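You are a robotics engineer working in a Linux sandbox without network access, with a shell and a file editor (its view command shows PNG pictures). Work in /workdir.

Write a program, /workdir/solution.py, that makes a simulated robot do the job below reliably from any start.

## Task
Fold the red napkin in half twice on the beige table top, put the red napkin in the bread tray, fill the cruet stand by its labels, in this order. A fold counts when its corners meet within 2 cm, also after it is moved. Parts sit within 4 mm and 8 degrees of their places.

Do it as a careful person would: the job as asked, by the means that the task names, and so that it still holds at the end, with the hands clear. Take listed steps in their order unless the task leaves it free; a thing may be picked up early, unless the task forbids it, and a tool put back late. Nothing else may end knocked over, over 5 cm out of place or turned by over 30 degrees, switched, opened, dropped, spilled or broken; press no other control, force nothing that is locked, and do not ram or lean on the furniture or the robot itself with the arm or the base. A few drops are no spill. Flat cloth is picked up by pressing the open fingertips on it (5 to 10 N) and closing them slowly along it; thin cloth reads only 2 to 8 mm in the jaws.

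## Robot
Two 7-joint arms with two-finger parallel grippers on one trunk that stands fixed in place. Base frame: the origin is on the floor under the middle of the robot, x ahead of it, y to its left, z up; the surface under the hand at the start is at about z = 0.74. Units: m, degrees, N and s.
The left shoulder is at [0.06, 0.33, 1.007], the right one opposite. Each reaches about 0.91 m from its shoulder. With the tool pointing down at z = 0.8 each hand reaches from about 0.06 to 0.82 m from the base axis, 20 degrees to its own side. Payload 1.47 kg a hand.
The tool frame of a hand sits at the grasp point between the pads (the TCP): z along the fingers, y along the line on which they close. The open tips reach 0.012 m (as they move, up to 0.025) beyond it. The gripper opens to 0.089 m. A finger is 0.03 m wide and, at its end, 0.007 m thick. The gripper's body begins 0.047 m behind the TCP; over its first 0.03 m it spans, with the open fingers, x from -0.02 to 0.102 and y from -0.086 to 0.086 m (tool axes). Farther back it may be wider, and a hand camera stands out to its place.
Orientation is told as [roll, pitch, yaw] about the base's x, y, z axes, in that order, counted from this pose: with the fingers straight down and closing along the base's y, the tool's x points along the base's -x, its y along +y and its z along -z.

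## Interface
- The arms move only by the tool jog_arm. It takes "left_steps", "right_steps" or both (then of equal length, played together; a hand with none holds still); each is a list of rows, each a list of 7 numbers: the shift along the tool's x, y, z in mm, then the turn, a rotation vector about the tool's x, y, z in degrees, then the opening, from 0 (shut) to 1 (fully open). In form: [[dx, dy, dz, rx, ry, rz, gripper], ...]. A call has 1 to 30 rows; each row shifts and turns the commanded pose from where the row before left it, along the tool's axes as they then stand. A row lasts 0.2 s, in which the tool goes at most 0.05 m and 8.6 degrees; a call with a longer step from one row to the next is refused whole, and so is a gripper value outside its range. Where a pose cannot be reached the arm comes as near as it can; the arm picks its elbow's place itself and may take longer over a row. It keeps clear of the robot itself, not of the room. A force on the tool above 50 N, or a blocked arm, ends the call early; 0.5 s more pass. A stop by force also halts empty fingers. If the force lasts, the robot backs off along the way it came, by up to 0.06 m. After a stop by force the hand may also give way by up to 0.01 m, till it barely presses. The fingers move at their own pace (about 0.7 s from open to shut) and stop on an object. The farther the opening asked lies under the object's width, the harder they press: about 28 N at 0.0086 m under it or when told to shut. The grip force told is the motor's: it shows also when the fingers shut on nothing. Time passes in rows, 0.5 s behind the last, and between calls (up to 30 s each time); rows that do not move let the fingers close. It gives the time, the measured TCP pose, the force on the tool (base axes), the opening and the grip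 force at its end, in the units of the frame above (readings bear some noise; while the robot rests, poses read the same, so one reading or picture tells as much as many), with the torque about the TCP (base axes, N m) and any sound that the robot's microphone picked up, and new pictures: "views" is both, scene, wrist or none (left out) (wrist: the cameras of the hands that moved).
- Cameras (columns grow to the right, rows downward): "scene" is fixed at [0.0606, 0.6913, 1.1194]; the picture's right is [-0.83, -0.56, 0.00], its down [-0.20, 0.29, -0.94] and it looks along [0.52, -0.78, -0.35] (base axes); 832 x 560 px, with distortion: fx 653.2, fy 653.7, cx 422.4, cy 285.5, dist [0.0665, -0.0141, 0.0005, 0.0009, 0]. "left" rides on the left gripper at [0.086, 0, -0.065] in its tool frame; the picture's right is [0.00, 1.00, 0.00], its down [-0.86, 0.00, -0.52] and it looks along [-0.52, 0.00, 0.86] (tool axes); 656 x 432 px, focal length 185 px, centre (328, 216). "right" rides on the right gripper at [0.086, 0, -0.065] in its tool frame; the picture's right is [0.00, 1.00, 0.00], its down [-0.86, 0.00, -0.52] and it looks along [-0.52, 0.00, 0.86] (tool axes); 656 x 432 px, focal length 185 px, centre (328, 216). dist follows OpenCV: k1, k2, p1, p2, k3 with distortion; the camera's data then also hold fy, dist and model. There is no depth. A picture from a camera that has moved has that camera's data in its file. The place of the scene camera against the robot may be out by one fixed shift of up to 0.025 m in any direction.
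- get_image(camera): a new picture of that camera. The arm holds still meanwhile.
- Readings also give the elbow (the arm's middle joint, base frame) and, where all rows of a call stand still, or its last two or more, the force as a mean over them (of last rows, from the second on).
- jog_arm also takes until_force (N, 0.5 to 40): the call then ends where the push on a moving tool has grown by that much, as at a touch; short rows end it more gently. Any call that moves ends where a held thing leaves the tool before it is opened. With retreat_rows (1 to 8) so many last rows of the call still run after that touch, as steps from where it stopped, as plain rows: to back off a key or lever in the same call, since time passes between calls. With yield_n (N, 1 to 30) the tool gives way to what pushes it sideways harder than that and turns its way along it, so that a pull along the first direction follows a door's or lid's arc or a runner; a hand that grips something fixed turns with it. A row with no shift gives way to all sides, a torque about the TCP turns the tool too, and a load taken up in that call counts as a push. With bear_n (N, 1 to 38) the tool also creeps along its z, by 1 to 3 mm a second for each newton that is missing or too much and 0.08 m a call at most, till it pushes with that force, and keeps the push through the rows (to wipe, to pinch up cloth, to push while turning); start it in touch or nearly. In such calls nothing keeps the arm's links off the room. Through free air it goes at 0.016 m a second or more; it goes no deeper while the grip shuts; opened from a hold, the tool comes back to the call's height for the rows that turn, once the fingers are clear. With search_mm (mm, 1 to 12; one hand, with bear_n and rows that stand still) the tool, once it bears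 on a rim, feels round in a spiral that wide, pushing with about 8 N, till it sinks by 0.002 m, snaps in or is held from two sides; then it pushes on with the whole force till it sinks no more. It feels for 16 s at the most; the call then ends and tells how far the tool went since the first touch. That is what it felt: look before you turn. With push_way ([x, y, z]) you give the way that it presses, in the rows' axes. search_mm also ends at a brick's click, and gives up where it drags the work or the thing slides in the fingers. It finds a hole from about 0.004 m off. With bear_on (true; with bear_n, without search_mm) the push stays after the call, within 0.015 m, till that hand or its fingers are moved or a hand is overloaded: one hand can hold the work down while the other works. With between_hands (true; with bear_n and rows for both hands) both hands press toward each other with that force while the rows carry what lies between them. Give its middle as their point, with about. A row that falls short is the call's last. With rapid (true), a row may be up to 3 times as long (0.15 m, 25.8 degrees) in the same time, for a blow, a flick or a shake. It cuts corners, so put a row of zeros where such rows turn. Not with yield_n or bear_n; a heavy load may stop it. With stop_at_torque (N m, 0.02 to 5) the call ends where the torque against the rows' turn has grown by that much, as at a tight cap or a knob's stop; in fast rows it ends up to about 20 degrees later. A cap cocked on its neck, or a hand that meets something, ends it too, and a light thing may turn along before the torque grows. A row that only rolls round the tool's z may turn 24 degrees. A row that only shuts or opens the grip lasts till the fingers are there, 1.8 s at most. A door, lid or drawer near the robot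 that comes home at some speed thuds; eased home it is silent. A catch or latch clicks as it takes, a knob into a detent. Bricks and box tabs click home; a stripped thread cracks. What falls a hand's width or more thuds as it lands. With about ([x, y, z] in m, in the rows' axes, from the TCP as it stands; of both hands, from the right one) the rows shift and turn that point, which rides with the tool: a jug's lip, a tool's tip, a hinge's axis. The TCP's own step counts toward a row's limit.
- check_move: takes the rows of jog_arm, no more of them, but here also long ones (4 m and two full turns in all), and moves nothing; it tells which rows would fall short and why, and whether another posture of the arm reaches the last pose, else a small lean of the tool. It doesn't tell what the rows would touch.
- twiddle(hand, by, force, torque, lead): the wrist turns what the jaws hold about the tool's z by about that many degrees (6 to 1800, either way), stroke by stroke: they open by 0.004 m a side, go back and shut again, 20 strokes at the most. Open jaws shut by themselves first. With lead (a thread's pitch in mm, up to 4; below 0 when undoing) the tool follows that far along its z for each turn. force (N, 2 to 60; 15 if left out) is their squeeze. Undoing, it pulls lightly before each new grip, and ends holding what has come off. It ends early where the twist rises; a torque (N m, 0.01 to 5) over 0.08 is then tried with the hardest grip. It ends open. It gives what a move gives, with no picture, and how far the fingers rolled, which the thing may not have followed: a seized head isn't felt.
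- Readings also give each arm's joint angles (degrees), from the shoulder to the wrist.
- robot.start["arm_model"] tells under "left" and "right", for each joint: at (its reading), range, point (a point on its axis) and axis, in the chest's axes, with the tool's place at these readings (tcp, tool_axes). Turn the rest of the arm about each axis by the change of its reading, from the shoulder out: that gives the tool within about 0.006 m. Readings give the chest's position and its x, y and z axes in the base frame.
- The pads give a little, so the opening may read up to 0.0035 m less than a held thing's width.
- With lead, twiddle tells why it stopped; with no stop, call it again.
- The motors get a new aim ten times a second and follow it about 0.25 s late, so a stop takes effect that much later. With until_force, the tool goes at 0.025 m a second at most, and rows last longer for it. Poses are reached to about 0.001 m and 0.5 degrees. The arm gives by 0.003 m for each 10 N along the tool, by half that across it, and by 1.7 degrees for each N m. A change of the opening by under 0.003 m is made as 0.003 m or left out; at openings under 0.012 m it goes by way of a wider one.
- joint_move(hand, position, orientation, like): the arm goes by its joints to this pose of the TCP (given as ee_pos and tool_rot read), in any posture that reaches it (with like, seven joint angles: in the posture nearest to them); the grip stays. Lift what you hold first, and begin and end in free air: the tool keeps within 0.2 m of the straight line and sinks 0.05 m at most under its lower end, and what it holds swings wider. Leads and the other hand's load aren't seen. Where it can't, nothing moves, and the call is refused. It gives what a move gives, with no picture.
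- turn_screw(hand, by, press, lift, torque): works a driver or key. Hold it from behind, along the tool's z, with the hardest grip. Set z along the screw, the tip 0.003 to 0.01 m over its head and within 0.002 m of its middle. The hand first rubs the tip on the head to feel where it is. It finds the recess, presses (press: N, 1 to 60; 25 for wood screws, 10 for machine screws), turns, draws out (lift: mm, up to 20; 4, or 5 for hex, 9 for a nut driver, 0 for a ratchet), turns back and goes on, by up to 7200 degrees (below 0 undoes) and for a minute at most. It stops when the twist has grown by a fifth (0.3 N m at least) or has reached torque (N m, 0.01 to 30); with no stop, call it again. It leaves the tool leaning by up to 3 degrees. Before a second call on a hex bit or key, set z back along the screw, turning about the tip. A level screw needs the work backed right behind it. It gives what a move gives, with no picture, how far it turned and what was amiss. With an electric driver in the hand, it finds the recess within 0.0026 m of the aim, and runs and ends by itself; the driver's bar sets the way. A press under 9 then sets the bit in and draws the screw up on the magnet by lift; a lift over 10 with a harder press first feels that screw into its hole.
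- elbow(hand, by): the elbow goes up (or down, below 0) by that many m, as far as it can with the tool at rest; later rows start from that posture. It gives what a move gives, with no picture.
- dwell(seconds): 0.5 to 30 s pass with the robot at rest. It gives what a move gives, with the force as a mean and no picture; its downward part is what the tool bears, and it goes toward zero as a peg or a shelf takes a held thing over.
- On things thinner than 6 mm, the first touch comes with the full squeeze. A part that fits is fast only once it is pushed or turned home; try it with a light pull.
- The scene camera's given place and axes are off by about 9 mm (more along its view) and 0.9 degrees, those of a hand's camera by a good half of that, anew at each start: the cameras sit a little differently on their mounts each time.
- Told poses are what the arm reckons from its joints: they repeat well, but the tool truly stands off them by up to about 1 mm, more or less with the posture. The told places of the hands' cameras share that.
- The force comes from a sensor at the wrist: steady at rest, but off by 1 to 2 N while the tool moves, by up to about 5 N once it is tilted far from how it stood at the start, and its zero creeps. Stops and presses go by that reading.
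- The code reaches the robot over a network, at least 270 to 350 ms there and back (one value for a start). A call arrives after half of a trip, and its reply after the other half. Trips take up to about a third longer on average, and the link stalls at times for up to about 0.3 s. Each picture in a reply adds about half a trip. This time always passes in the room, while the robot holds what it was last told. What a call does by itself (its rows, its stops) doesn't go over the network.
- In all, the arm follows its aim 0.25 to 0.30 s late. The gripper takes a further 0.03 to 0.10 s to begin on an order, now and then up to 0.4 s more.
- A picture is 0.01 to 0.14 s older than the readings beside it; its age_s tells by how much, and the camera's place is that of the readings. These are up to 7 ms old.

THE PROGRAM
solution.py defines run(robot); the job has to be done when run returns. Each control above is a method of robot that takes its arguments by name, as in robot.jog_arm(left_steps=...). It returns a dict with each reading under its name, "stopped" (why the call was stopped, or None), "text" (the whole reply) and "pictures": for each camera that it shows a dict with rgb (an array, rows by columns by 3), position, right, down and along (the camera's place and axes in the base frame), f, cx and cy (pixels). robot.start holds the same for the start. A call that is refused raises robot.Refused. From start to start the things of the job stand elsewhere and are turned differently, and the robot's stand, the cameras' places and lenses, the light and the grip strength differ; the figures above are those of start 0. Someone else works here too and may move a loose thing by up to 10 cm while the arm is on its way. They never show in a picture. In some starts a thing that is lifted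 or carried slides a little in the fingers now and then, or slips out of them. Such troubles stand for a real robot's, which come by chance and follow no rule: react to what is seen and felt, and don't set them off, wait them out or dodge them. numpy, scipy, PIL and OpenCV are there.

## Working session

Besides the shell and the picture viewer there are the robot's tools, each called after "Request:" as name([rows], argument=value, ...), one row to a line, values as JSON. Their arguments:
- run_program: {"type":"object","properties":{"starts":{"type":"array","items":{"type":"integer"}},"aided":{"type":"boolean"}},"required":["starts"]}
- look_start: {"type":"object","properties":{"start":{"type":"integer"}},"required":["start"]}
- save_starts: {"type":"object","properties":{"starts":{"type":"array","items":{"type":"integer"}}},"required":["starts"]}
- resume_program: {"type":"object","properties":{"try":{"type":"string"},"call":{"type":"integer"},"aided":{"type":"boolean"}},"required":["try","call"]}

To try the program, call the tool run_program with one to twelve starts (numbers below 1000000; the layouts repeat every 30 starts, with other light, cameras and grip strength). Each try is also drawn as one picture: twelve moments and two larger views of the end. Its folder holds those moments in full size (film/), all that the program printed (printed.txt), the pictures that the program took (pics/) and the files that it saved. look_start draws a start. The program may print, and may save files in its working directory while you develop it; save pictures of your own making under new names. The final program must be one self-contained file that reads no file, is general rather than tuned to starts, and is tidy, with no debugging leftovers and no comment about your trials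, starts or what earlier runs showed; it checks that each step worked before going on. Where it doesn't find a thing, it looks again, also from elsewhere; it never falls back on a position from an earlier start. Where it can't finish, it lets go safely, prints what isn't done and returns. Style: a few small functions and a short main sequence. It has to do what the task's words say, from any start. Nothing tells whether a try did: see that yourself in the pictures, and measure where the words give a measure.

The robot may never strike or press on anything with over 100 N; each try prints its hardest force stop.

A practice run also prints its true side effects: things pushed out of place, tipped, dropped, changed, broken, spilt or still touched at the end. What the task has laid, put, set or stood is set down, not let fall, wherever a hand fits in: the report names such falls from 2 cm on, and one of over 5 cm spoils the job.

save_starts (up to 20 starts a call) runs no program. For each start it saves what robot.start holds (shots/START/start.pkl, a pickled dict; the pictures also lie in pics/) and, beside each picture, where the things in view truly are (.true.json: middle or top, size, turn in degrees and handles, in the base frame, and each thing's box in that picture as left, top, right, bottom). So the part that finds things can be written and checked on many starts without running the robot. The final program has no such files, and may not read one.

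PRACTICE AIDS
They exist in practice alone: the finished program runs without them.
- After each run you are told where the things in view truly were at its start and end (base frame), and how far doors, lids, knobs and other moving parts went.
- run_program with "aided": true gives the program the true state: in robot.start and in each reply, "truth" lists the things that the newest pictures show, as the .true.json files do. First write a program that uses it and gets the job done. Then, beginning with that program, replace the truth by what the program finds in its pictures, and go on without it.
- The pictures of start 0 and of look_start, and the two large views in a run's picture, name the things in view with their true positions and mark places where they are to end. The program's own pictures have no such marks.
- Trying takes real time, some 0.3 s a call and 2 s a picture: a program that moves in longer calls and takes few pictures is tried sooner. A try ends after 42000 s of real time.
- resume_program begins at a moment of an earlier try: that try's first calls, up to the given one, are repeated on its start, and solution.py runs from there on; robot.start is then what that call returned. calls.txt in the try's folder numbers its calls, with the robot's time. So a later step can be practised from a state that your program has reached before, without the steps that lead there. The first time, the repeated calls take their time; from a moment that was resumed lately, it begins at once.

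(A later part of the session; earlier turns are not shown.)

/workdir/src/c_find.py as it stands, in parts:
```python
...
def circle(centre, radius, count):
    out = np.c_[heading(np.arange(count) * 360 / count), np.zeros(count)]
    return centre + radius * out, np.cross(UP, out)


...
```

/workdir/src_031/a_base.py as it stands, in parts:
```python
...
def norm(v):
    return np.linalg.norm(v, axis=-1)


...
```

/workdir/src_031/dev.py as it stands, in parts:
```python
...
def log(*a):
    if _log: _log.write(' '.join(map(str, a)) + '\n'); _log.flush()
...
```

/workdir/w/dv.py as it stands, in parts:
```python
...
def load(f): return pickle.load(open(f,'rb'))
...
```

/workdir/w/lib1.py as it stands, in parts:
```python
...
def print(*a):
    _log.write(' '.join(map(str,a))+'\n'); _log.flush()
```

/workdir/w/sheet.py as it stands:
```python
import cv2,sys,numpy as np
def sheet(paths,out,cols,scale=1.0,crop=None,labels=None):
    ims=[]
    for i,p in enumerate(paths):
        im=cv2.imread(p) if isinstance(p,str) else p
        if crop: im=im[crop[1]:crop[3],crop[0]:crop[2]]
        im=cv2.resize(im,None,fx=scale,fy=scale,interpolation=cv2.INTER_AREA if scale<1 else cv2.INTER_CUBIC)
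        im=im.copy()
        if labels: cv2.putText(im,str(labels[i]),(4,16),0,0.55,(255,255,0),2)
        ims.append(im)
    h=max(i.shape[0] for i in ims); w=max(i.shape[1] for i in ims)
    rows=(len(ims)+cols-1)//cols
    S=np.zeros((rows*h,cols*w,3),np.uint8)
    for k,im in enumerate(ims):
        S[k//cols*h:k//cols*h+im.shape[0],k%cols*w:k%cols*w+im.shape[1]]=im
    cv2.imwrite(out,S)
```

```bash
cd /workdir && python3 - <<'E'
exec(open('w/dv.py').read())
ims=[];lab=[]
for r in sorted(glob.glob('runs/032*')):
    fs=sorted(glob.glob(r+'/shot_*_inspect.pkl'))
    for f in fs:
        d=pickle.load(open(f,'rb')); t=d['truth']['red napkin']
        if np.linalg.norm(np.array(t['centre'][:2])-d['truth']['bread tray']['centre'][:2])<.08:
            p=d['pic']; im=p['rgb'][...,::-1].copy()
            for c in t['own_corners']:
                v=np.array(c)-p['position']; u=(p['cx']+p['f']*(v@p['right'])/(v@p['along']),p['cy']+p['f']*(v@p['down'])/(v@p['along']))
                cv2.circle(im,tuple(int(round(x)) for x in u),2,(0,255,0),-1)
            ims.append(im[60:360,230:640]); lab.append(r[-3:])
sheet(ims,'w/a.jpg',3,1.5,labels=lab)
E
```

```text
(no output)
```

View /workdir/w/a.jpg

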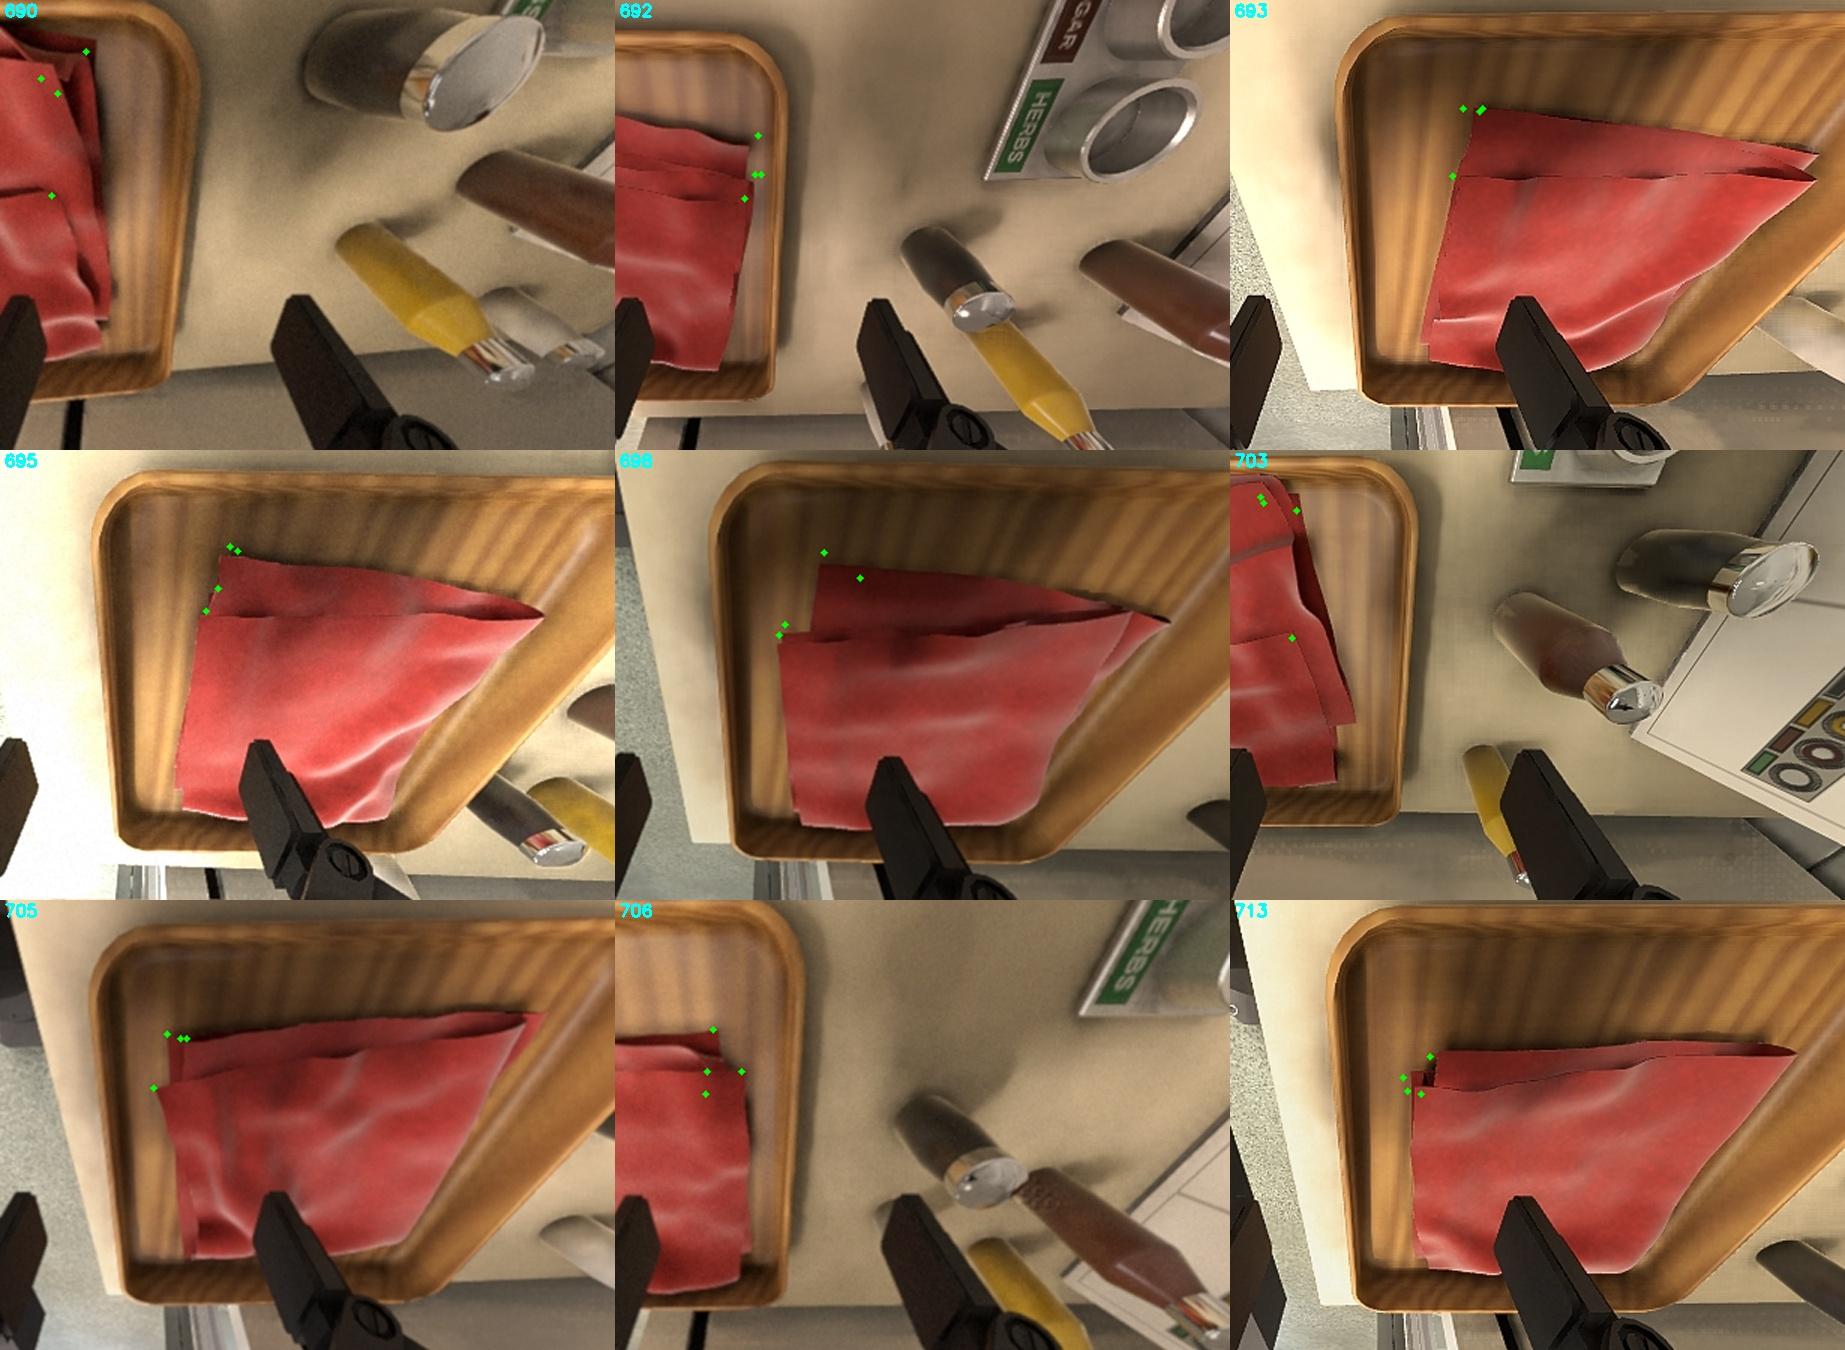

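```bash
cd /workdir && cat > w/g9.py <<'E'
# true labels from the 'half' state; axes (along/open, hem outward); offsets relative to fB
import sys,glob,re,numpy as np,ast
np.set_printoptions(precision=0,suppress=True,linewidth=200)
TAGS=sys.argv[1].split(',')
def U(v): return v/np.linalg.norm(v)
for r in sorted(sum((glob.glob('runs/'+p) for p in sys.argv[2:]),[])):
    L=open(r+'/log.txt').read().split('\n'); out=[]; on=False; T=None; tray=False
    for l in L:
        if l.startswith('ROUND F1'): on=True; new=True; tray=False
        elif l.startswith('ROUND'): on=False
        m=re.match(r'  NAP (\w*) ?(\[\[.*\]\])',l)
        if m:
            c=np.array(ast.literal_eval(m.group(2)))*1000; d=np.linalg.norm(c[:,None]-c,axis=2); tag=m.group(1)
            if tag=='half': T=sorted(np.argsort(c[:,2])[2:],key=lambda i:c[i,0]); B=sorted(np.argsort(c[:,2])[:2],key=lambda i:c[i,0]); hw=(c[B]-c[T]).mean(0)
        if not on or T is None: continue
        if l.startswith('tray'):
            tr=[float(x) for x in re.findall(r'-?[\d.]+',l)[:3]]; tray=True
            a=np.array([-np.sin(np.radians(tr[2])),np.cos(np.radians(tr[2])),0]); ax=np.array([a,hs*np.array((-a[1],a[0],0))])
        if not m: continue
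        if new:
            new=False; a=U((c[B[1]]-c[B[0]])*(1,1,0)); n=np.array((-a[1],a[0],0)); hs=np.sign(n@hw); ax=np.array([a,hs*n])
            out.append(f'\n{r[5:8]}/{r[-3:]} {"L" if hs>0 else "R"} F1 nT-nB{(ax@(c[T[0]]-c[B[0]]))*(-1,1)} fT-fB{ax@(c[T[1]]-c[B[1]])}'); seen=set()
        elif d.max()<200:
            tag=('T' if tray else '')+tag
            if tag in TAGS and tag not in seen:
                seen.add(tag); out.append(f'| {tag}({d.max():.0f}) '+''.join(str((c[i]-c[B[1]])@ax.T) for i in (T[1],B[0],T[0])))
    print(re.sub(r'\[ +','[',re.sub(r'(\d)\. +',r'\1 ',' '.join(out))).replace('.]',']'),end='')
E
echo "order fT nB nT"; python3 w/g9.py layA,inspect,Tinspect '032*'; python3 w/g9.py laid,,inspect,end,tray '030*' '031*'
```

```text
order fT nB nT

032/690 L F1 nT-nB[3 -7] fT-fB[-16 -5] 
032/690 R F1 nT-nB[1 -10] fT-fB[-16 -26] | layA(22) [6 -18][8 -6][-5 -0] | inspect(30) [-1 -12][-13 -5][-26 3] | Tinspect(66) [-55 -11][-5 4][6 14]
032/692 R F1 nT-nB[11 -11] fT-fB[-6 -2] | layA(183) [-51 144][-132 32][-64 172] 
032/692 R F1 nT-nB[16 -17] fT-fB[-1 -6] | layA(22) [-14 1][-15 -16][-22 2] | inspect(37) [10 6][-9 -5][-25 5] | Tinspect(34) [-13 -6][-2 3][20 1]
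032/693 L F1 nT-nB[3 -10] fT-fB[-1 -7] 
032/693 L F1 nT-nB[0 -9] fT-fB[-7 -8] | layA(26) [-14 1][3 -13][-20 -0] | inspect(38) [-12 -1][-33 -19][-24 -6] | Tinspect(33) [-31 2][-0 -9][-1 -8]
032/695 L F1 nT-nB[5 -13] fT-fB[2 -10] | layA(18) [-14 3][-2 -9][-16 -7] | inspect(26) [-14 6][-8 -10][-24 -7] | Tinspect(29) [-29 7][-2 -4][-19 1]
032/698 L F1 nT-nB[-3 -17] fT-fB[4 -9] | layA(41) [-3 -1][25 -19][12 -39] | inspect(40) [-4 1][9 -20][2 -38] | Tinspect(48) [-6 3][34 -16][23 -35]
032/701 R F1 nT-nB[25 -0] fT-fB[-5 -9] | layA(54) [-11 -26][-6 2][-23 21] | inspect(70) [-8 -18][-44 -1][-68 13]
032/703 R F1 nT-nB[15 -10] fT-fB[-3 -11] | layA(17) [-8 -14][5 -4][-9 2] | inspect(34) [-6 -9][-11 -5][-34 2] | Tinspect(75) [-71 1][2 2][-3 13]
032/705 L F1 nT-nB[4 -12] fT-fB[3 -22] 
032/705 L F1 nT-nB[3 -15] fT-fB[-2 -1] | layA(18) [-0 -1][-5 6][-17 -0] | inspect(18) [6 -1][1 5][-12 -2] | Tinspect(32) [-27 15][1 8][-2 2]
032/706 R F1 nT-nB[3 -14] fT-fB[-4 3] | layA(18) [-6 3][0 1][-9 -9] | inspect(45) [7 14][-31 -7][-17 -12] | Tinspect(34) [-3 16][17 3][-16 -4]
032/712 L F1 nT-nB[3 -15] fT-fB[4 -5] 
032/712 R F1 nT-nB[-11 -59] fT-fB[-8 -2]
032/713 L F1 nT-nB[-0 -12] fT-fB[5 -3] | layA(26) [-14 10][-4 -2][-24 10] | inspect(19) [7 11][-4 -0][-9 11] | Tinspect(20) [-15 10][-17 3][-13 11]
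030/630 L F1 nT-nB[1 -5] fT-fB[-3 -5]
030/631 L F1 nT-nB[2 -13] fT-fB[-4 -0]
030/635 L F1 nT-nB[3 -13] fT-fB[-2 -13]
030/639 L F1 nT-nB[-6 2] fT-fB[-2 5]
030/647 L F1 nT-nB[-3 -6] fT-fB[1 -3]
031/661 L F1 nT-nB[5 -47] fT-fB[-6 -5]
031/664 L F1 nT-nB[0 -9] fT-fB[-0 -18]
031/666 L F1 nT-nB[-12 -38] fT-fB[3 -8]
031/668 L F1 nT-nB[4 -22] fT-fB[-1 -3]
031/669 L F1 nT-nB[3 -19] fT-fB[1 -4]
031/673 R F1 nT-nB[9 -13] fT-fB[-0 -9]
031/680 R F1 nT-nB[2 -10] fT-fB[-10 -21]
031/682 L F1 nT-nB[-1 -13] fT-fB[3 -3]
031/683 R F1 nT-nB[6 -20] fT-fB[-6 -4]
031/687 L F1 nT-nB[-3 -14] fT-fB[8 -10]
```

```bash
cd /workdir && cat src/b_rig.py; sed -n 1,185p src/a_base.py
```

```text
# ---------------------------------------------------------------- cameras

class View:
    """One picture of a hand's camera, put right by how the camera sits on its mount (mm and degrees, picture axes)."""

    def __init__(self, picture, mount=np.zeros(6)):
        axes = np.c_[picture["right"], picture["down"], picture["along"]]
        self.position, self.axes = picture["position"] + axes @ mount[:3] / 1000, axes @ turned(mount[3:])
        self.focal, self.middle = picture["f"], vec(picture["cx"], picture["cy"]) - 0.5
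        self.rgb = picture["rgb"].astype(np.float32)
        self.clear = np.ones(self.rgb.shape[:2], np.float32)
        self.tones = cv2.GaussianBlur(np.log(self.rgb + 20), (0, 0), 0.6)
        self.warmth = self.tones[..., 0] - self.tones[..., 2]
        down, right = np.gradient(self.tones, axis=(0, 1))
        self.slopes = np.stack([(right * right).sum(2), (right * down).sum(2), (down * down).sum(2)], -1)

    def hide_fingers(self, tcp, tool, width):
        """Mark the pixels that the fingers, and anything between them, may cover."""
        tip, half = 0.012 if width > 0.085 else 0.026, width / 2
        finger = np.array([(0.017, 0, 0), (0.017, 0.011, 0), (0.017, 0.014, -0.025), (0.02, 0.04, -0.036),
                           (0.02, 0.05, -0.055), (-0.017, 0, -0.055), (-0.017, -0.001, 0)]) + (0, half, tip)
        shapes = [self.project(tcp + finger * (1, side, 1) @ tool.T).astype(np.int32) for side in (-1, 1)]
        for shape in shapes if width > 0.045 else [np.concatenate(shapes)]:
            cv2.fillConvexPoly(self.clear, cv2.convexHull(shape), 0)
        self.clear[shapes[0][4, 1]:] = 0
        return self

    def balance(self, table):
        """Measure colours against the table top's, as (brightness, red less green, green less blue)."""
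        points = at_height(table + grid(np.arange(-0.35, 0.12, 0.01), np.arange(-0.35, 0.35, 0.01)), TABLE_Z)
        colours = self.tones @ np.float32([[1 / 3, 1, 0], [1 / 3, -1, 1], [1 / 3, 0, -1]])
        self.colours = colours - np.median(self.sample(colours, points)[self.sees(points)], 0)
        return self

    def project(self, points):
        rays = (points - self.position) @ self.axes
        return self.middle + self.focal * rays[..., :2] / np.maximum(rays[..., 2:], 1e-3)

    def sample(self, image, points):
        """An image derived from the picture, read at these points; 0 outside it."""
        pixels = self.project(points).astype(np.float32).reshape(-1, 1, 2)
        parts = [cv2.remap(image, pixels[i:i + 30000], None, cv2.INTER_LINEAR) for i in range(0, len(pixels), 30000)]
        return np.concatenate(parts).reshape(points.shape[:-1] + image.shape[2:])

    def sees(self, points):
        return self.sample(self.clear, points) > 0.99


# Stretches of an open finger's outline as its camera sees it (tool axes, mm).
FINGER_OUTLINE = np.array([[(15, 50.2, 10.1), (15, 48, 10.1)], [(10, 44.5, 10), (-10, 44.5, 10)],
                           [(-15, 44.9, 7), (-15, 44.9, -16)], [(15, 53.1, -18), (15, 52.7, -6)],
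                           [(15, 52.1, 2), (15, 52, 9)]]) / 1000


def calibrate(pictures, tcp, tool):
    """How the camera sits on its mount, from where its open fingers show in the pictures."""
    view = View(pictures[-1])
    bright = np.max([p["rgb"].mean(2) for p in pictures], 0)
    lines = tcp + np.stack([FINGER_OUTLINE, FINGER_OUTLINE[:, ::-1] * (1, -1, 1)]).reshape(-1, 2, 3) @ tool.T
    points = (np.linspace(lines[:, 0], lines[:, 1], 5, axis=1).reshape(-1, 3) - view.position) @ view.axes
    outward = left_of(unit(view.project(lines[:, 1]) - view.project(lines[:, 0]))).repeat(5, 0)

    def pixels(mount):
        rays = (points - mount[..., None, :3] / 1000) @ turned(mount[..., 3:])
        return view.middle + view.focal * rays[..., :2] / rays[..., 2:]

    def shade(where):
        return np.log(map_coordinates(bright, [where[..., 1], where[..., 0]], order=1) + 10)

    mounts, steps = grid(*[np.arange(-21, 22, 1.5)] * 3, *[[0]] * 3), np.linspace(-3.5, 3.5, 29)
    mount = mounts[(shade(pixels(mounts) + 1.5 * outward) - shade(pixels(mounts) - 1.5 * outward)).sum(1).argmax()]
    for _ in range(5):
        rise = np.maximum(np.diff(shade(pixels(mount)[:, None] + steps[:, None] * outward[:, None])), 0) ** 2 + 1e-9
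        edge = pixels(mount) + outward * (rise @ (steps[1:] + steps[:-1]) / 2 / rise.sum(1))[:, None]
        mount = least_squares(lambda guess: np.r_[((pixels(guess) - edge) * outward).sum(1), (4, 2, 1.5) * guess[3:]],
                              mount, loss="soft_l1", f_scale=0.5).x
    return mount


# ---------------------------------------------------------------- motion

class Rig:
    """The robot, its latest readings, and what is known about its cameras and the table's place."""

    def __init__(self, robot):
        self.robot, self.reading = robot, robot.start
        self.arms = {hand: Arm(robot.start, hand) for hand in HANDS}
        self.opening = dict.fromkeys(HANDS, OPEN)
        self.mounts, self.table = dict.fromkeys(HANDS, np.zeros(6)), None

    def call(self, control, **arguments):
        self.reading = getattr(self.robot, control)(**arguments)
        return self.reading["stopped"]

    def joints(self, hand):
        return vec(self.reading[hand + "_joint angles"])

    def width(self, hand):
        return self.reading[hand + "_grip_width"]

    def tool(self, hand):
        return Rotation.from_euler("xyz", self.reading[hand + "_tool_rot"], degrees=True).as_matrix() @ DOWN

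    def pose(self, hand):
        tcp, tool = vec(self.reading[hand + "_ee_pos"]), self.tool(hand)
        lean = np.degrees(np.arccos(min(1, -tool[2, 2]))) * unit(tool[:2, 2])
        spin = bearing(turned([-lean[1], lean[0], 0]) @ tool[:, 0])
        arm = self.arms[hand]
        return vec(tcp, wrap(spin, bearing(tcp - arm.shoulder) + arm.sign * self.joints(hand)[6]), lean)

    def picture(self, hand):
        return self.robot.get_image(camera=hand)["pictures"][hand]

    def look(self, hand):
        view = View(self.picture(hand), self.mounts[hand])
        return view.hide_fingers(self.pose(hand)[:3], self.tool(hand), self.width(hand))

    def move(self, ways, step=0.04, **options):
        """Take each hand along straight lines through its waypoints; returns why it stopped early, if it did.

        A waypoint may give: to (the pose or its first part), by (a shift), z, spin, lean, opening, rows.
        """
        ways = {hand: way if isinstance(way, list) else [way] for hand, way in ways.items()}
        paths = {hand: [vec(self.pose(hand), self.opening[hand])] for hand in ways}
        for points in itertools.zip_longest(*ways.values(), fillvalue={}):
            goals = [waypoint(path[-1], point) for path, point in zip(paths.values(), points)]
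            spans = [goal - path[-1] for path, goal in zip(paths.values(), goals)]
            count = max([p.get("rows", 1) for p in points] + [norm(s[:3]) / step for s in spans]
                        + [(abs(s[3]) + norm(s[4:6])) / 8 for s in spans])
            for path, goal in zip(paths.values(), goals):
                path.extend(np.linspace(path[-1], goal, int(np.ceil(count)) + 1)[1:])
        rows = {hand: as_rows(np.array(path)) for hand, path in paths.items()}
        for first in range(0, len(next(iter(rows.values()))), 30):
            part = {hand: rows[hand][first:first + 30] for hand in rows}
            stopped = self.call("jog_arm", **{hand + "_steps": part[hand] for hand in part}, **options)
            self.opening.update({hand: part[hand][-1][6] * OPEN for hand in part})
            if stopped:
                return stopped
            slack = 0.03 if "bear_n" in options else 0.012
            if any(norm(self.pose(hand)[:3] - paths[hand][first + len(part[hand])][:3]) > slack for hand in part):
                log('SHORT', [(h, self.pose(h), paths[h][-1]) for h in part])
                return "fell short"
        return None

    def swing(self, hand, joints, halvings=2):
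        """Go straight to a posture by the joints, in shorter legs if the robot refuses."""
        tcp, tool = self.arms[hand].forward(joints[None])[:2]
        angles = Rotation.from_matrix(tool[0] @ DOWN).as_euler("xyz", degrees=True)
        try:
            return self.call("joint_move", hand=hand, position=tcp[0].tolist(), orientation=angles.tolist(),
                             like=joints.tolist())
        except self.robot.Refused:
            if not halvings:
                return "refused"
        return self.swing(hand, (self.joints(hand) + joints) / 2, halvings - 1) or self.swing(hand, joints, halvings - 1)

    def go_to(self, hand, joints):
        """Bring a raised hand to a posture, round the furniture and the other arm."""
        other = other_hand(hand)
        centres, radii = self.arms[other].balls(self.joints(other)[None])
        boxes = [box(centre, (0, 0, 0), rounding=radius) for centre, radius in zip(centres[0], radii) if radius > 0.025]
        if self.table is not None:
            boxes += furniture(self.table) + [box(vec(self.table, TABLE_Z), (0.38, 0.36, 0.1))]
        for _ in range(3):
            if np.abs(joints - self.joints(hand)).max() < 3:
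                return
            if not any(self.swing(hand, stop) for stop in self.arms[hand].route(self.joints(hand), joints, boxes)):
                return
            self.move({hand: dict(by=(0, 0.03 * np.sign(0.05 - self.pose(hand)[1]), 0.03))})
        raise Failed(f"the {hand} arm finds no way")

    def travel(self, hand, pose):
        """Go to a pose through free air, with the elbow as square as the furniture allows."""
        arm, swings = self.arms[hand], vec(0, -20, -40)
        joints, reached = arm.inverse(np.tile(arm.in_reach(pose), (3, 1)), swings)
        room = np.minimum(arm.clearance(joints, OPEN, [] if self.table is None else furniture(self.table)), 0.03)
        self.go_to(hand, joints[np.where(reached, room + 1e-4 * swings, -1).argmax()])

    def travel_both(self, poses):
        """Move both hands, first the one whose goal is farther from the other hand."""
        for hand in sorted(HANDS, key=lambda hand: -norm(poses[hand][:3] - self.pose(other_hand(hand))[:3])):
            self.travel(hand, poses[hand])

    def rest(self, hand):
        """Bring a raised hand to its resting place, out of the other one's way."""
        if hand == "left":
            self.travel(hand, vec(0.28, 0.42, 1.1, 20, 0, 0))
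        else:
            self.go_to(hand, FOLDED)


def other_hand(hand):
    return HANDS[hand == "left"]


def waypoint(state, point):
    """The pose and opening that a waypoint asks for, starting from state."""
    state = state.copy()
    for key, first in (("to", 0), ("z", 2), ("spin", 3), ("lean", 4), ("opening", 6)):
        if key in point:
            state[first:first + np.size(point[key])] = point[key]
    state[:3] += point.get("by", 0)
    return state


def as_rows(path):
    tools = tool_axes(path)
    shifts = (np.diff(path[:, :3], axis=0)[:, None] @ tools[:-1])[:, 0]
    turns = Rotation.from_matrix(tools[:-1].mT @ tools[1:]).as_rotvec(degrees=True)
    return np.c_[1000 * shifts, turns, np.clip(path[1:, 6] / OPEN, 0, 1)].tolist()
"""Fold the napkin in half twice, lay it in the bread tray, then fill the cruet stand.

Lengths are in metres and angles in degrees, in the base frame. A hand's pose is
(x, y, z, spin, lean_x, lean_y): spin is the bearing of the camera side of the hand, and
lean is how far the fingers point towards +x and +y instead of straight down.
"""
import itertools
from collections import namedtuple

import cv2
import numpy as np
from scipy.ndimage import gaussian_filter1d, map_coordinates, maximum_filter1d, minimum_filter1d
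from scipy.optimize import least_squares, linear_sum_assignment
from scipy.spatial.transform import Rotation

HANDS = ("left", "right")
TABLE_Z = 0.74
OPEN, FINGERTIP = 0.0887, 0.024
UP, DOWN = np.array([0.0, 0.0, 1.0]), np.diag([-1.0, 1.0, -1.0])


class Failed(Exception):
    """A step could not be finished."""


# ---------------------------------------------------------------- geometry

def vec(*parts):
    return np.hstack(parts).astype(float)


def norm(v):
    return np.linalg.norm(v, axis=-1)


def unit(v):
    return v / np.maximum(norm(v), 1e-9)[..., None]


def heading(angle):
    return np.stack([np.cos(np.radians(angle)), np.sin(np.radians(angle))], -1)


def bearing(v):
    return np.degrees(np.arctan2(v[..., 1], v[..., 0]))


def left_of(v):
    return np.stack([-v[..., 1], v[..., 0]], -1)


def wrap(angle, middle=0, period=360):
    return (angle - middle + period / 2) % period + middle - period / 2


def grid(*ranges):
    return np.stack(np.meshgrid(*ranges, indexing="ij"), -1).reshape(-1, len(ranges))


def at_height(places, z):
    return np.concatenate([places[..., :2], np.full(places.shape[:-1] + (1,), z)], -1)


def turned(rotvec):
    return Rotation.from_rotvec(np.reshape(rotvec, (-1, 3)), degrees=True).as_matrix().reshape(np.shape(rotvec) + (3,))


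def tool_axes(pose):
    """The tool's x, y and z as columns, for one pose or many."""
    spin, lean_x, lean_y = np.moveaxis(pose[..., 3:6], -1, 0)
    return (turned(np.stack([lean_y, -lean_x, 0 * spin], -1))
            @ turned(np.stack([0 * spin, 0 * spin, spin + 180], -1)) @ DOWN)


def box(centre, half, rotvec=(0, 0, 0), rounding=0.0):
    return vec(centre), vec(half), turned(rotvec), rounding


def distance_to(points, boxes):
    """Signed distance from each point to the nearest box."""
    nearest = np.full(points.shape[:-1], 1.0)
    for centre, half, axes, rounding in boxes:
        out = np.abs((points - centre) @ axes) - half
        nearest = np.minimum(nearest, norm(np.maximum(out, 0)) + np.minimum(out.max(-1), 0) - rounding)
    return nearest


def room_for(centres, radii, boxes):
    """Least distance from a set of balls to the boxes."""
    return (distance_to(centres, boxes) - radii).min(-1)


# ---------------------------------------------------------------- kinematics

FOLDED = vec(30, -45, 0, 90, 0, 135, 90)


class Arm:
    """Kinematics and bulk of one arm; every method works on many postures at once."""

    def __init__(self, start, hand):
        model, chest = start["arm_model"][hand], vec(start["chest position"])
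        self.sign = 1 if hand == "left" else -1
        self.points, self.axes = np.array(model["point"]) + chest, unit(np.array(model["axis"]))
        self.tcp, self.tool = model["tcp"] + chest, np.array(model["tool_axes"]).T
        self.zero, self.limits = vec(model["at"]), np.array(model["range"]) + [6, -6]
        self.shoulder = self.points[0]

    def forward(self, joints):
        """TCP, tool axes, and the point and axis of each joint."""
        rot, shift = np.tile(np.eye(3), (len(joints), 1, 1)), np.zeros((len(joints), 3))
        points, axes = [], []
        for point, axis, angle in zip(self.points, self.axes, (joints - self.zero).T):
            points.append(rot @ point + shift)
            axes.append(rot @ axis)
            rot = rot @ turned(np.outer(angle, axis))
            shift = points[-1] - rot @ point
        return rot @ self.tcp + shift, rot @ self.tool, np.stack(points, 1), np.stack(axes, 1)

    def inverse(self, poses, swing):
        """Joint angles with the third one held at swing, and whether they reach the poses."""
        outward, goal = bearing(poses[:, :2] - self.shoulder[:2]), tool_axes(poses)
        joints = np.tile(vec(0, 15, 0, 95, 0, 60, 0), (len(poses), 1))
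        joints[:, 2] = swing
        joints[:, 0] = -self.sign * outward - 0.7 * joints[:, 2]
        joints[:, 6] = self.sign * (poses[:, 3] - outward)
        for _ in range(25):
            tcp, tool, points, axes = self.forward(joints)
            error = np.c_[poses[:, :3] - tcp, 0.3 * Rotation.from_matrix(goal @ tool.mT).as_rotvec()]
            slopes = np.concatenate([np.cross(axes, tcp[:, None] - points), 0.3 * axes], 2)
            slopes[:, 2] = 0
            step = np.degrees(slopes @ np.linalg.solve(slopes.mT @ slopes + 2e-4 * np.eye(6), error[..., None]))[..., 0]
            joints = np.clip(joints + step / np.maximum(1, norm(step) / 30)[:, None], *self.limits.T)
        return joints, (norm(error) < 0.001) & (joints[:, 3] > 30) & (joints[:, 5] > 8)

    def in_reach(self, pose):
        """The pose with the least further lean about the fingertips that the arm needs; low down, both tips stay level."""
        angles, radial = vec(0, 8, -8, 15, -15, 22, -22, 30, -30, 38, -38, 45, -45), unit(pose[:2] - self.shoulder[:2])
        leans = np.concatenate([np.outer(angles[:7 if pose[2] < 0.79 else 0], heading(pose[3])), np.outer(angles, radial)])
        poses = pose + np.c_[np.zeros((len(leans), 4)), leans]
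        tools = tool_axes(poses)
        poses[:, :3] += 0.015 * np.abs(tools[:, 2:, 0]) * UP - FINGERTIP * (tools[..., 2] + UP)
        return poses[self.inverse(poses, 0)[1].argmax()]

    def balls(self, joints, opening=OPEN):
        """Centres and radii of balls that cover the arm, with a margin, and its hand."""
        tcp, tool, points, axes = self.forward(joints)
        elbow, wrist = points[:, 3], points[:, 5]
        knee = wrist - axes[:, 4] * ((wrist - elbow) * axes[:, 4]).sum(1, keepdims=True)
        spine = np.stack([elbow, knee, 0.7 * knee + 0.3 * wrist, 0.4 * knee + 0.6 * wrist, wrist], 1)
        links = np.concatenate([spine, spine - 0.08 * axes[:, [3, 3, 3, 5, 5]], points[:, 6:]], 1)
        hand, radii = hand_balls(tcp, tool, opening)
        return np.concatenate([links, hand], 1), np.r_[np.full(links.shape[1], 0.066), radii]

    def clearance(self, joints, opening, boxes):
        return room_for(*self.balls(joints, opening), boxes)

    def route(self, start, goal, boxes):
        """Postures that lead to goal: straight there, or by way of others where that gives more room."""
        stops = np.array([start, goal, np.r_[goal[:6], start[6]], np.r_[start[:6], goal[6]]]
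                         + [vec(base, *FOLDED[1:]) for base in (start[0], FOLDED[0])]
                         + [vec(40, -15, 0, 120, 0, 75, roll) for roll in (start[6], goal[6])])
        legs = np.linspace(stops[:, None] + 0 * stops, stops + 0 * stops[:, None], 12)
        lack = np.maximum(0.02 - self.clearance(legs.reshape(-1, 7), OPEN, boxes), 0).reshape(legs.shape[:3])
        cost = 1 + np.abs(legs[-1] - legs[0]).max(-1) / 90 + 10 * lack.sum(0) + 300 * np.maximum(np.diff(lack, axis=0), 0).sum(0)
        ways = [(0, *between, 1) for count in range(3) for between in itertools.permutations(range(2, len(stops)), count)]
        return stops[list(min(ways, key=lambda way: cost[way[:-1], way[1:]].sum())[1:])]


def hand_balls(tcp, tool, opening):
    """Centres and radii of balls that cover a hand with its camera."""
    finger = [(x, side * (opening / 2 + y), z, r) for x in (-0.011, 0.011) for side in (-1, 1)
              for y, z, r in ((0.004, 0.02, 0.005), (0.004, 0.005, 0.005), (0.018, -0.018, 0.011),
                              (0.025, -0.035, 0.012), (0.03, -0.052, 0.012))]
    body = [(0, y, z, 0.04) for y in (-0.022, 0.022) for z in (-0.105, -0.14)]
    balls = np.array(finger + body + [(0.086, 0, -0.07, 0.03), (0.06, 0, -0.11, 0.02)])
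    return tcp[..., None, :] + balls[:, :3] @ tool.mT, balls[:, 3]


def furniture(table):
    """Keep-out zones round the table's middle: the cabinet, its handle, the mixer and the leaflet."""
    middle = vec(table, TABLE_Z)
    return [box(middle + (0.25, -0.895, 0), (0.5, 0.5, 2)), box(middle + (-0.28, -0.92, 0), (0.04, 0.5, 0.52)),
            box(middle + (-0.1, 0.75, 0), (0.25, 0.3, 0.2)),
            box(middle + (0.235, 0.035, 0.124), (0.17, 0.285, 0.01), (0, -54, 0))]
```

```bash
cd /workdir && for s in 705 695 713 693; do echo == $s; grep -E " pinched (left|right)|^pair|^MID|^tray" runs/032_start$s/log.txt | awk '/^pair/{t="one"} /^MID/{t="two"} /^tray/{t="four"} / pinched left/{print t,$0}' | sed 's/#[0-9]* t[0-9.]* wall[0-9]* pinched//; s/q \[[^]]*\]//' | cut -c1-130; done; head -c 1500 runs/032_start705/calls.txt; grep -n "bear_n" runs/032_start705/calls.txt | tail -12 | cut -c1-250
```

```text
== 705
one  left [  0.44    0.248   0.784 -27.4     0.23    0.444]  F [-0.4, 0.2, -0.1] w 0.0032
one  left [ 0.474  0.315  0.782 73.2   -0.354  0.211]  F [-0.6, 0.1, 0.0] w 0.0026
one  left [ 0.387  0.379  0.784 89.2    0.301  0.096]  F [-0.8, 0.4, 0.0] w 0.0019
one  left [ 0.614  0.318  0.783 21.301 -0.077 -0.352]  F [-0.6, 0.1, 0.1] w 0.0026
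one  left [ 0.575  0.375  0.781 95.7    0.209 -0.08 ]  F [-0.6, 0.1, -0.1] w 0.0019
one  left [ 0.371  0.374  0.784 88.8   -0.104 -0.198]  F [-0.8, 0.3, 0.0] w 0.0019
two  left [  0.465   0.317   0.784 111.235   5.092 -12.29 ]  F [-0.7, 0.0, -0.1] w 0.0029
four  left [  0.418   0.057   0.782 -18.7    -0.031   0.222]  F [-0.2, -0.2, 0.1] w 0.0045
four  left [ 0.394 -0.108  0.788 -3.     0.     0.   ]  F [-0.3, -0.2, 0.0] w 0.0061
one  left [ 0.671  0.278  0.785 25.6   -0.043  0.09 ]  F [-0.3, 0.1, -0.1] w 0.0064
== 695
one  left [  0.483   0.13    0.783 -42.501   0.055   0.356]  F [-0.1, 0.2, 0.1] w 0.0026
one  left [  0.384   0.251   0.784 142.299  -0.115   0.342]  F [0.1, 0.1, 0.1] w 0.0029
one  left [ 0.437  0.269  0.783 81.2    0.114  0.084]  F [0.0, -0.1, 0.3] w 0.0019
one  left [ 0.396  0.269  0.784 89.7    0.1   -0.001]  F [-0.2, 0.0, 0.0] w 0.0019
two  left [  0.526   0.219   0.782 114.454   5.107 -12.179]  F [0.3, -0.2, 0.2] w 0.0029
four  left [  0.479   0.009   0.781 -14.8    -0.051  -0.193]  F [-0.2, 0.7, 0.1] w 0.0102
four  left [ 0.481 -0.162  0.786  3.5   -0.2   -0.012]  F [-0.3, 0.6, 0.0] w 0.0029
one  left [ 0.68   0.153  0.782 52.    -0.034  0.281]  F [-0.1, 0.2, 0.1] w 0.0019
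one  left [ 0.567  0.191  0.782  1.1   -0.002  0.1  ]  F [0.1, 0.3, 0.2] w 0.0019
one  left [ 0.58   0.143  0.782 15.5   -0.193 -0.053]  F [-0.1, 0.4, 0.4] w 0.0019
== 713
one  left [  0.412   0.181   0.781 138.1    -0.2    -0.223]  F [-0.4, 0.2, 0.3] w 0.0087
one  left [ 0.538  0.186  0.781 49.4   -0.217  0.054]  F [-0.5, 0.2, 0.0] w 0.0021
one  left [ 0.321  0.326  0.784 86.9    0.211  0.189]  F [-0.3, -0.1, 0.1] w 0.0021
two  left [  0.411   0.271   0.784 113.123   5.286 -11.878]  F [0.2, -1.1, 0.2] w 0.0021
four  left [  0.362   0.029   0.781 -11.4     0.098  -0.02 ]  F [-0.5, 0.1, -0.3] w 0.0065
four  left [ 0.347 -0.14   0.787 -0.4    0.001  0.1  ]  F [-0.7, -0.6, 0.4] w 0.0036
one  left [ 0.566  0.197  0.781 38.4   -0.219 -0.046]  F [-0.4, 0.3, 0.0] w 0.0025
one  left [ 0.484  0.198  0.781 45.3   -0.212 -0.072]  F [-0.7, -0.2, 0.2] w 0.0021
one  left [  0.292   0.227   0.783 -11.3    -0.294   0.059]  F [-0.6, 0.0, 0.3] w 0.0015
one  left [  0.358   0.272   0.783 142.7    -0.239   0.182]  F [-0.3, -0.1, 0.0] w 0.0025
== 693
one  left [ 0.377  0.126  0.782 15.2    0.245 -0.141]  F [0.1, 0.0, 0.1] w 0.0015
one  left [  0.336   0.239   0.783 143.8    -0.081   0.059]  F [0.7, 0.0, 0.0] w 0.002
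one  left [ 0.355  0.263  0.783 90.9   -0.097 -0.202]  F [0.1, -0.2, -0.4] w 0.002
two  left [  0.478   0.224   0.783 111.577   4.598 -12.161]  F [0.4, -0.2, 0.6] w 0.01
two  left [  0.48    0.227   0.783 111.878   4.513 -11.766]  F [0.2, -0.4, 0.1] w 0.0027
four  left [  0.453  -0.055   0.78  -25.3    -0.176  -0.138]  F [0.2, -0.4, 0.9] w 0.0024
four  left [  0.452  -0.048   0.78  -30.6    -0.07    0.274]  F [0.0, 0.0, -0.1] w 0.0027
four  left [ 0.424 -0.218  0.784 -4.599 -0.323 -0.275]  F [-0.1, -0.5, 0.0] w 0.0088
one  left [  0.694   0.18    0.782 -16.3     0.016   0.412]  F [-0.5, -0.8, 0.2] w 0.002
one  left [  0.38    0.279   0.784 -11.5     0.118   0.078]  F [-0.1, -0.7, 0.4] w 0.002
1 5.8 s joint_move
2 6.2 s get_image
3 7.1 s get_image
4 13.8 s joint_move
5 14.1 s get_image
6 15.7 s joint_move
7 17.7 s joint_move
8 18.9 s jog_arm
9 19.3 s get_image
10 19.8 s get_image
11 22.6 s jog_arm
12 23.0 s get_image
13 23.6 s get_image
14 25.7 s jog_arm
15 26.0 s get_image
16 26.6 s get_image
17 38.5 s joint_move
18 42.0 s joint_move
19 43.5 s jog_arm
20 43.9 s get_image
21 46.5 s jog_arm
22 48.5 s jog_arm
23 50.6 s jog_arm
24 54.7 s jog_arm
25 57.0 s jog_arm
26 58.2 s jog_arm
27 60.3 s jog_arm
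28 60.7 s get_image
29 64.0 s joint_move
30 67.3 s joint_move
31 68.4 s jog_arm
32 68.8 s get_image
33 69.3 s get_image
34 74.1 s jog_arm
35 82.9 s jog_arm
36 84.7 s jog_arm
37 87.2 s jog_arm
38 90.2 s jog_arm
39 93.6 s jog_arm
40 94.0 s get_image
41 98.2 s jog_arm
42 100.2 s jog_arm
43 102.5 s jog_arm
44 108.0 s jog_arm
45 108.4 s get_image
46 108.9 s get_image
47 111.8 s jog_arm
48 115.7 s jog_arm
49 116.9 s jog_arm
50 120.7 s jog_arm
51 121.0 s get_image
52 125.6 s jog_arm
53 128.8 s jog_arm
54 130.4 s jog_arm
55 132.8 s jog_arm
56 133.2 s get_image
57 133.7 s get_image
58 139.6 s jog_arm
59 144.0 s jog_arm
60 145.7 s jog_arm
61 150.0 s jog_arm
62 155.7 s jog_arm
63 160.7 s jog_arm
64 162.3 s jog_arm
65 166.9 s jog_arm
66 168.0 s jog_arm
67 168.4 s get_image
68 168.9 s get_image
69 175.3 s jog_arm
70 179.4 s jog_arm
71 180.6 s jog_arm
72 185.3 s jog_arm
73 185.7 s get_image
74 188.2 s jog_arm
75 192.8 s jog_arm
76 193.2 s get_image
77 193.7 s get_image
78 195.9 s jog_arm
```

```bash
cd /workdir && cat w/dv.py | head -50; cat w/q2.py; grep -E "^(ROUND|pair|SMOOTH)" runs/032_start691/log.txt | cut -c1-130 | sed -n 9,60p | sed 's/call [0-9]* //; s/ t [0-9.]* wall.*//'
```

```text
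import sys,glob,pickle,re,time;sys.path.insert(0,'/workdir/w')
import os
SRC=[f for f in sorted(glob.glob('/workdir/src/[a-h]_*.py'))]
exec(''.join(open(f).read() for f in SRC))
from sheet import sheet
np.set_printoptions(precision=3,suppress=True,linewidth=200)
NM=dict(salt='salt cellar',pepper='pepper pot',oil='oil cruet',vinegar='vinegar cruet',herbs='herb shaker')
C0=np.array([.086,0,-.065]); _a=np.radians(31.1); A0=np.array([[0,1,0],[-np.cos(_a),0,-np.sin(_a)],[-np.sin(_a),0,np.cos(_a)]]).T
def load(f): return pickle.load(open(f,'rb'))
def runs(pat): return sorted(glob.glob('/workdir/runs/'+pat),key=lambda r:[int(x) for x in re.findall(r'\d+',r)])
def frame(pic):
    v=View(pic); tool=v.axes@A0.T; return v.position-tool@C0,tool
def shift_of(run,h):
    f=f'{run}/mount_{h}.npy'
    if not os.path.exists(f):
        pics=[d['pic'] for d in map(load,sorted(glob.glob(f'{run}/shot_*_{h}_*.pkl'))[:12]) if d['last'][h+'_grip_width']>.088][:6]
        np.save(f,calibrate(pics,*frame(pics[-1])))
    return np.load(f)
def view_of(f):
    d=load(f); h=f.split('/')[-1].split('_')[2]; tcp,tool=frame(d['pic']); w=d['last'][h+'_grip_width']
    v=View(d['pic'],d['shift'] if d.get('shift') is not None and np.size(d['shift'])==6 and np.any(d['shift']) else shift_of(os.path.dirname(f),h)).hide_fingers(tcp,tool,w); v.truth=d['truth']; v.T=vec(v.truth['beige table top']['top'][:2]); 'survey' in f and v.balance(v.T); v.last=d['last']; v.hand=h; v.tcp=tcp; v.tool=tool; v.name=f.split('start')[-1].replace('/shot','')[:-4]; return v
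def views(run,pat): return [view_of(f) for f in sorted(glob.glob(f'{run}/shot_{pat}.pkl'))]
def plane(v,o,u,w,nu,nw):
    """image with rows along w, cols along u"""
    P=o+np.arange(nw)[:,None,None]*vec(w)+np.arange(nu)[None,:,None]*vec(u); return v.sample(v.rgb,P)[...,::-1].clip(0,255).astype(np.uint8).copy()
def log(*a):
    if os.environ.get('V'): print(*a)
exec(open('w/dv.py').read())
# rectified views with true corners: COLS SCALE run:tag ...
ims=[];lab=[]
for a in sys.argv[3:]:
    r,t=a.split(':'); run=glob.glob('runs/'+r)[0]
    for tt in t.split(','):
        vs=views(run,'*_*t_'+tt)[-2:]
        if not vs: continue
        n=vs[-1].truth['red napkin']; c=np.array(n['own_corners']); T=vec(vs[0].truth['beige table top']['top'][:2]); mid=spread_place(T)
        o=vec(mid+(.22,.22),.742); im=[plane(v,o,(0,-.001,0),(-.001,0,0),440,440) for v in vs]
        im=np.concatenate([im[0][:,:220],im[-1][:,220:]],1).copy()
        im=np.clip(im*1.3,0,255).astype(np.uint8)
        for i,p in enumerate(c): 
            q=(int((o[1]-p[1])*1000),int((o[0]-p[0])*1000)); cv2.circle(im,q,4,(0,255,0),1); cv2.putText(im,'%d'%round((p[2]-.74)*1000),q,0,.5,(255,0,0),1)
        ims.append(im); lab.append(r[-3:]+tt)
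sheet(ims,'w/a.jpg',int(sys.argv[1]),float(sys.argv[2]),labels=lab)
ROUND 4 area 0.848 [0.301 0.274 0.281 0.309] [0.001 0.002 0.028 0.004]
pair True False [ 0.6   0.07  0.77 -1.5   0.    0.  ] [ 0.34  0.08  0.77 -1.5   0.    0.  ]
ROUND 5 area 0.929 [0.323 0.295 0.299 0.306] [0.004 0.007 0.005 0.008]
SMOOTH left 0.008 [ 0.37  0.28  0.77 45.92  0.    0.  ]
ROUND 5s area 0.938 [0.317 0.298 0.318 0.329] [0.002 0.005 0.003 0.002]
pair True False [ 0.33  0.32  0.77 89.47  0.    0.  ] [  0.33   0.05   0.77 -90.53   0.     0.  ]
ROUND 6 area 0.96 [0.323 0.302 0.312 0.331] [0.002 0.006 0.003 0.006]
pair True False [ 0.62  0.3   0.77 90.77  0.    0.  ] [  0.63   0.03   0.77 -89.23   0.     0.  ]
ROUND 7 area 1.014 [0.324 0.297 0.308 0.331] [0.002 0.005 0.03  0.002]
SMOOTH left 0.03 [  0.58   0.29   0.77 -43.72   0.     0.  ]
ROUND 7s area 1.023 [0.324 0.297 0.332 0.335] [0.002 0.003 0.034 0.001]
pair True False [0.65 0.06 0.77 0.78 0.   0.  ] [0.36 0.06 0.77 0.78 0.   0.  ]
ROUND 8 area 1.029 [0.329 0.325 0.293 0.33 ] [0.004 0.005 0.008 0.024]
SMOOTH left 0.008 [  0.61   0.29   0.77 -42.3    0.     0.  ]
SMOOTH left 0.024 [ 0.37  0.26  0.77 47.37  0.    0.  ]
ROUND 8s area 1.015 [0.329 0.324 0.288 0.328] [0.003 0.006 0.002 0.023]
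pair True False [0.63 0.03 0.77 1.39 0.   0.  ] [0.33 0.02 0.77 1.39 0.   0.  ]
ROUND 9 area 0.949 [0.306 0.328 0.298 0.293] [0.029 0.008 0.002 0.005]
SMOOTH right 0.029 [  0.37   0.06   0.77 137.16   0.     0.  ]
SMOOTH right 0.008 [ 0.59  0.05  0.77 43.06  0.    0.  ]
ROUND 9s area 0.816 [0.295 0.332 0.299 0.217] [0.016 0.008 0.012 0.003]
pair True False [ 0.56  0.28  0.77 12.81  0.    0.  ] [ 0.31  0.23  0.77 12.81  0.    0.  ]
ROUND 10 area 0.975 [0.298 0.309 0.313 0.299] [0.003 0.022 0.003 0.035]
SMOOTH right 0.022 [ 0.6   0.06  0.77 45.42  0.    0.  ]
SMOOTH left 0.035 [ 0.4   0.28  0.77 42.02  0.    0.  ]
ROUND 10s area 0.99 [0.295 0.326 0.322 0.299] [0.002 0.009 0.003 0.028]
pair True False [ 0.65 -0.01  0.77  2.39  0.    0.  ] [ 0.38 -0.01  0.77  2.39  0.    0.  ]
ROUND 11 area 0.989 [0.298 0.306 0.3   0.328] [0.026 0.01  0.018 0.001]
SMOOTH right 0.026 [  0.37   0.07   0.77 134.43   0.     0.  ]
SMOOTH right 0.01 [ 0.61  0.05  0.77 45.99  0.    0.  ]
SMOOTH left 0.018 [  0.58   0.29   0.77 -42.64   0.     0.  ]
ROUND 11s area 0.984 [0.303 0.298 0.299 0.318] [0.024 0.002 0.029 0.003]
pair True False [0.64 0.03 0.77 0.56 0.   0.  ] [0.36 0.02 0.77 0.56 0.   0.  ]
ROUND 12 area 1.028 [0.326 0.332 0.301 0.318] [0.003 0.001 0.008 0.024]
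```

```bash
cd /workdir && python3 w/q2.py 6 0.75 '032_start691:look4,look5,look5s,look6,look7,look7s,look8,look8s,look9,look10,look11,look12' '032_start706:look2,look2s,look3,look4,look5,look6,look6s,look7,look8,look9,look10,look11'
```

```text
(no output)
```

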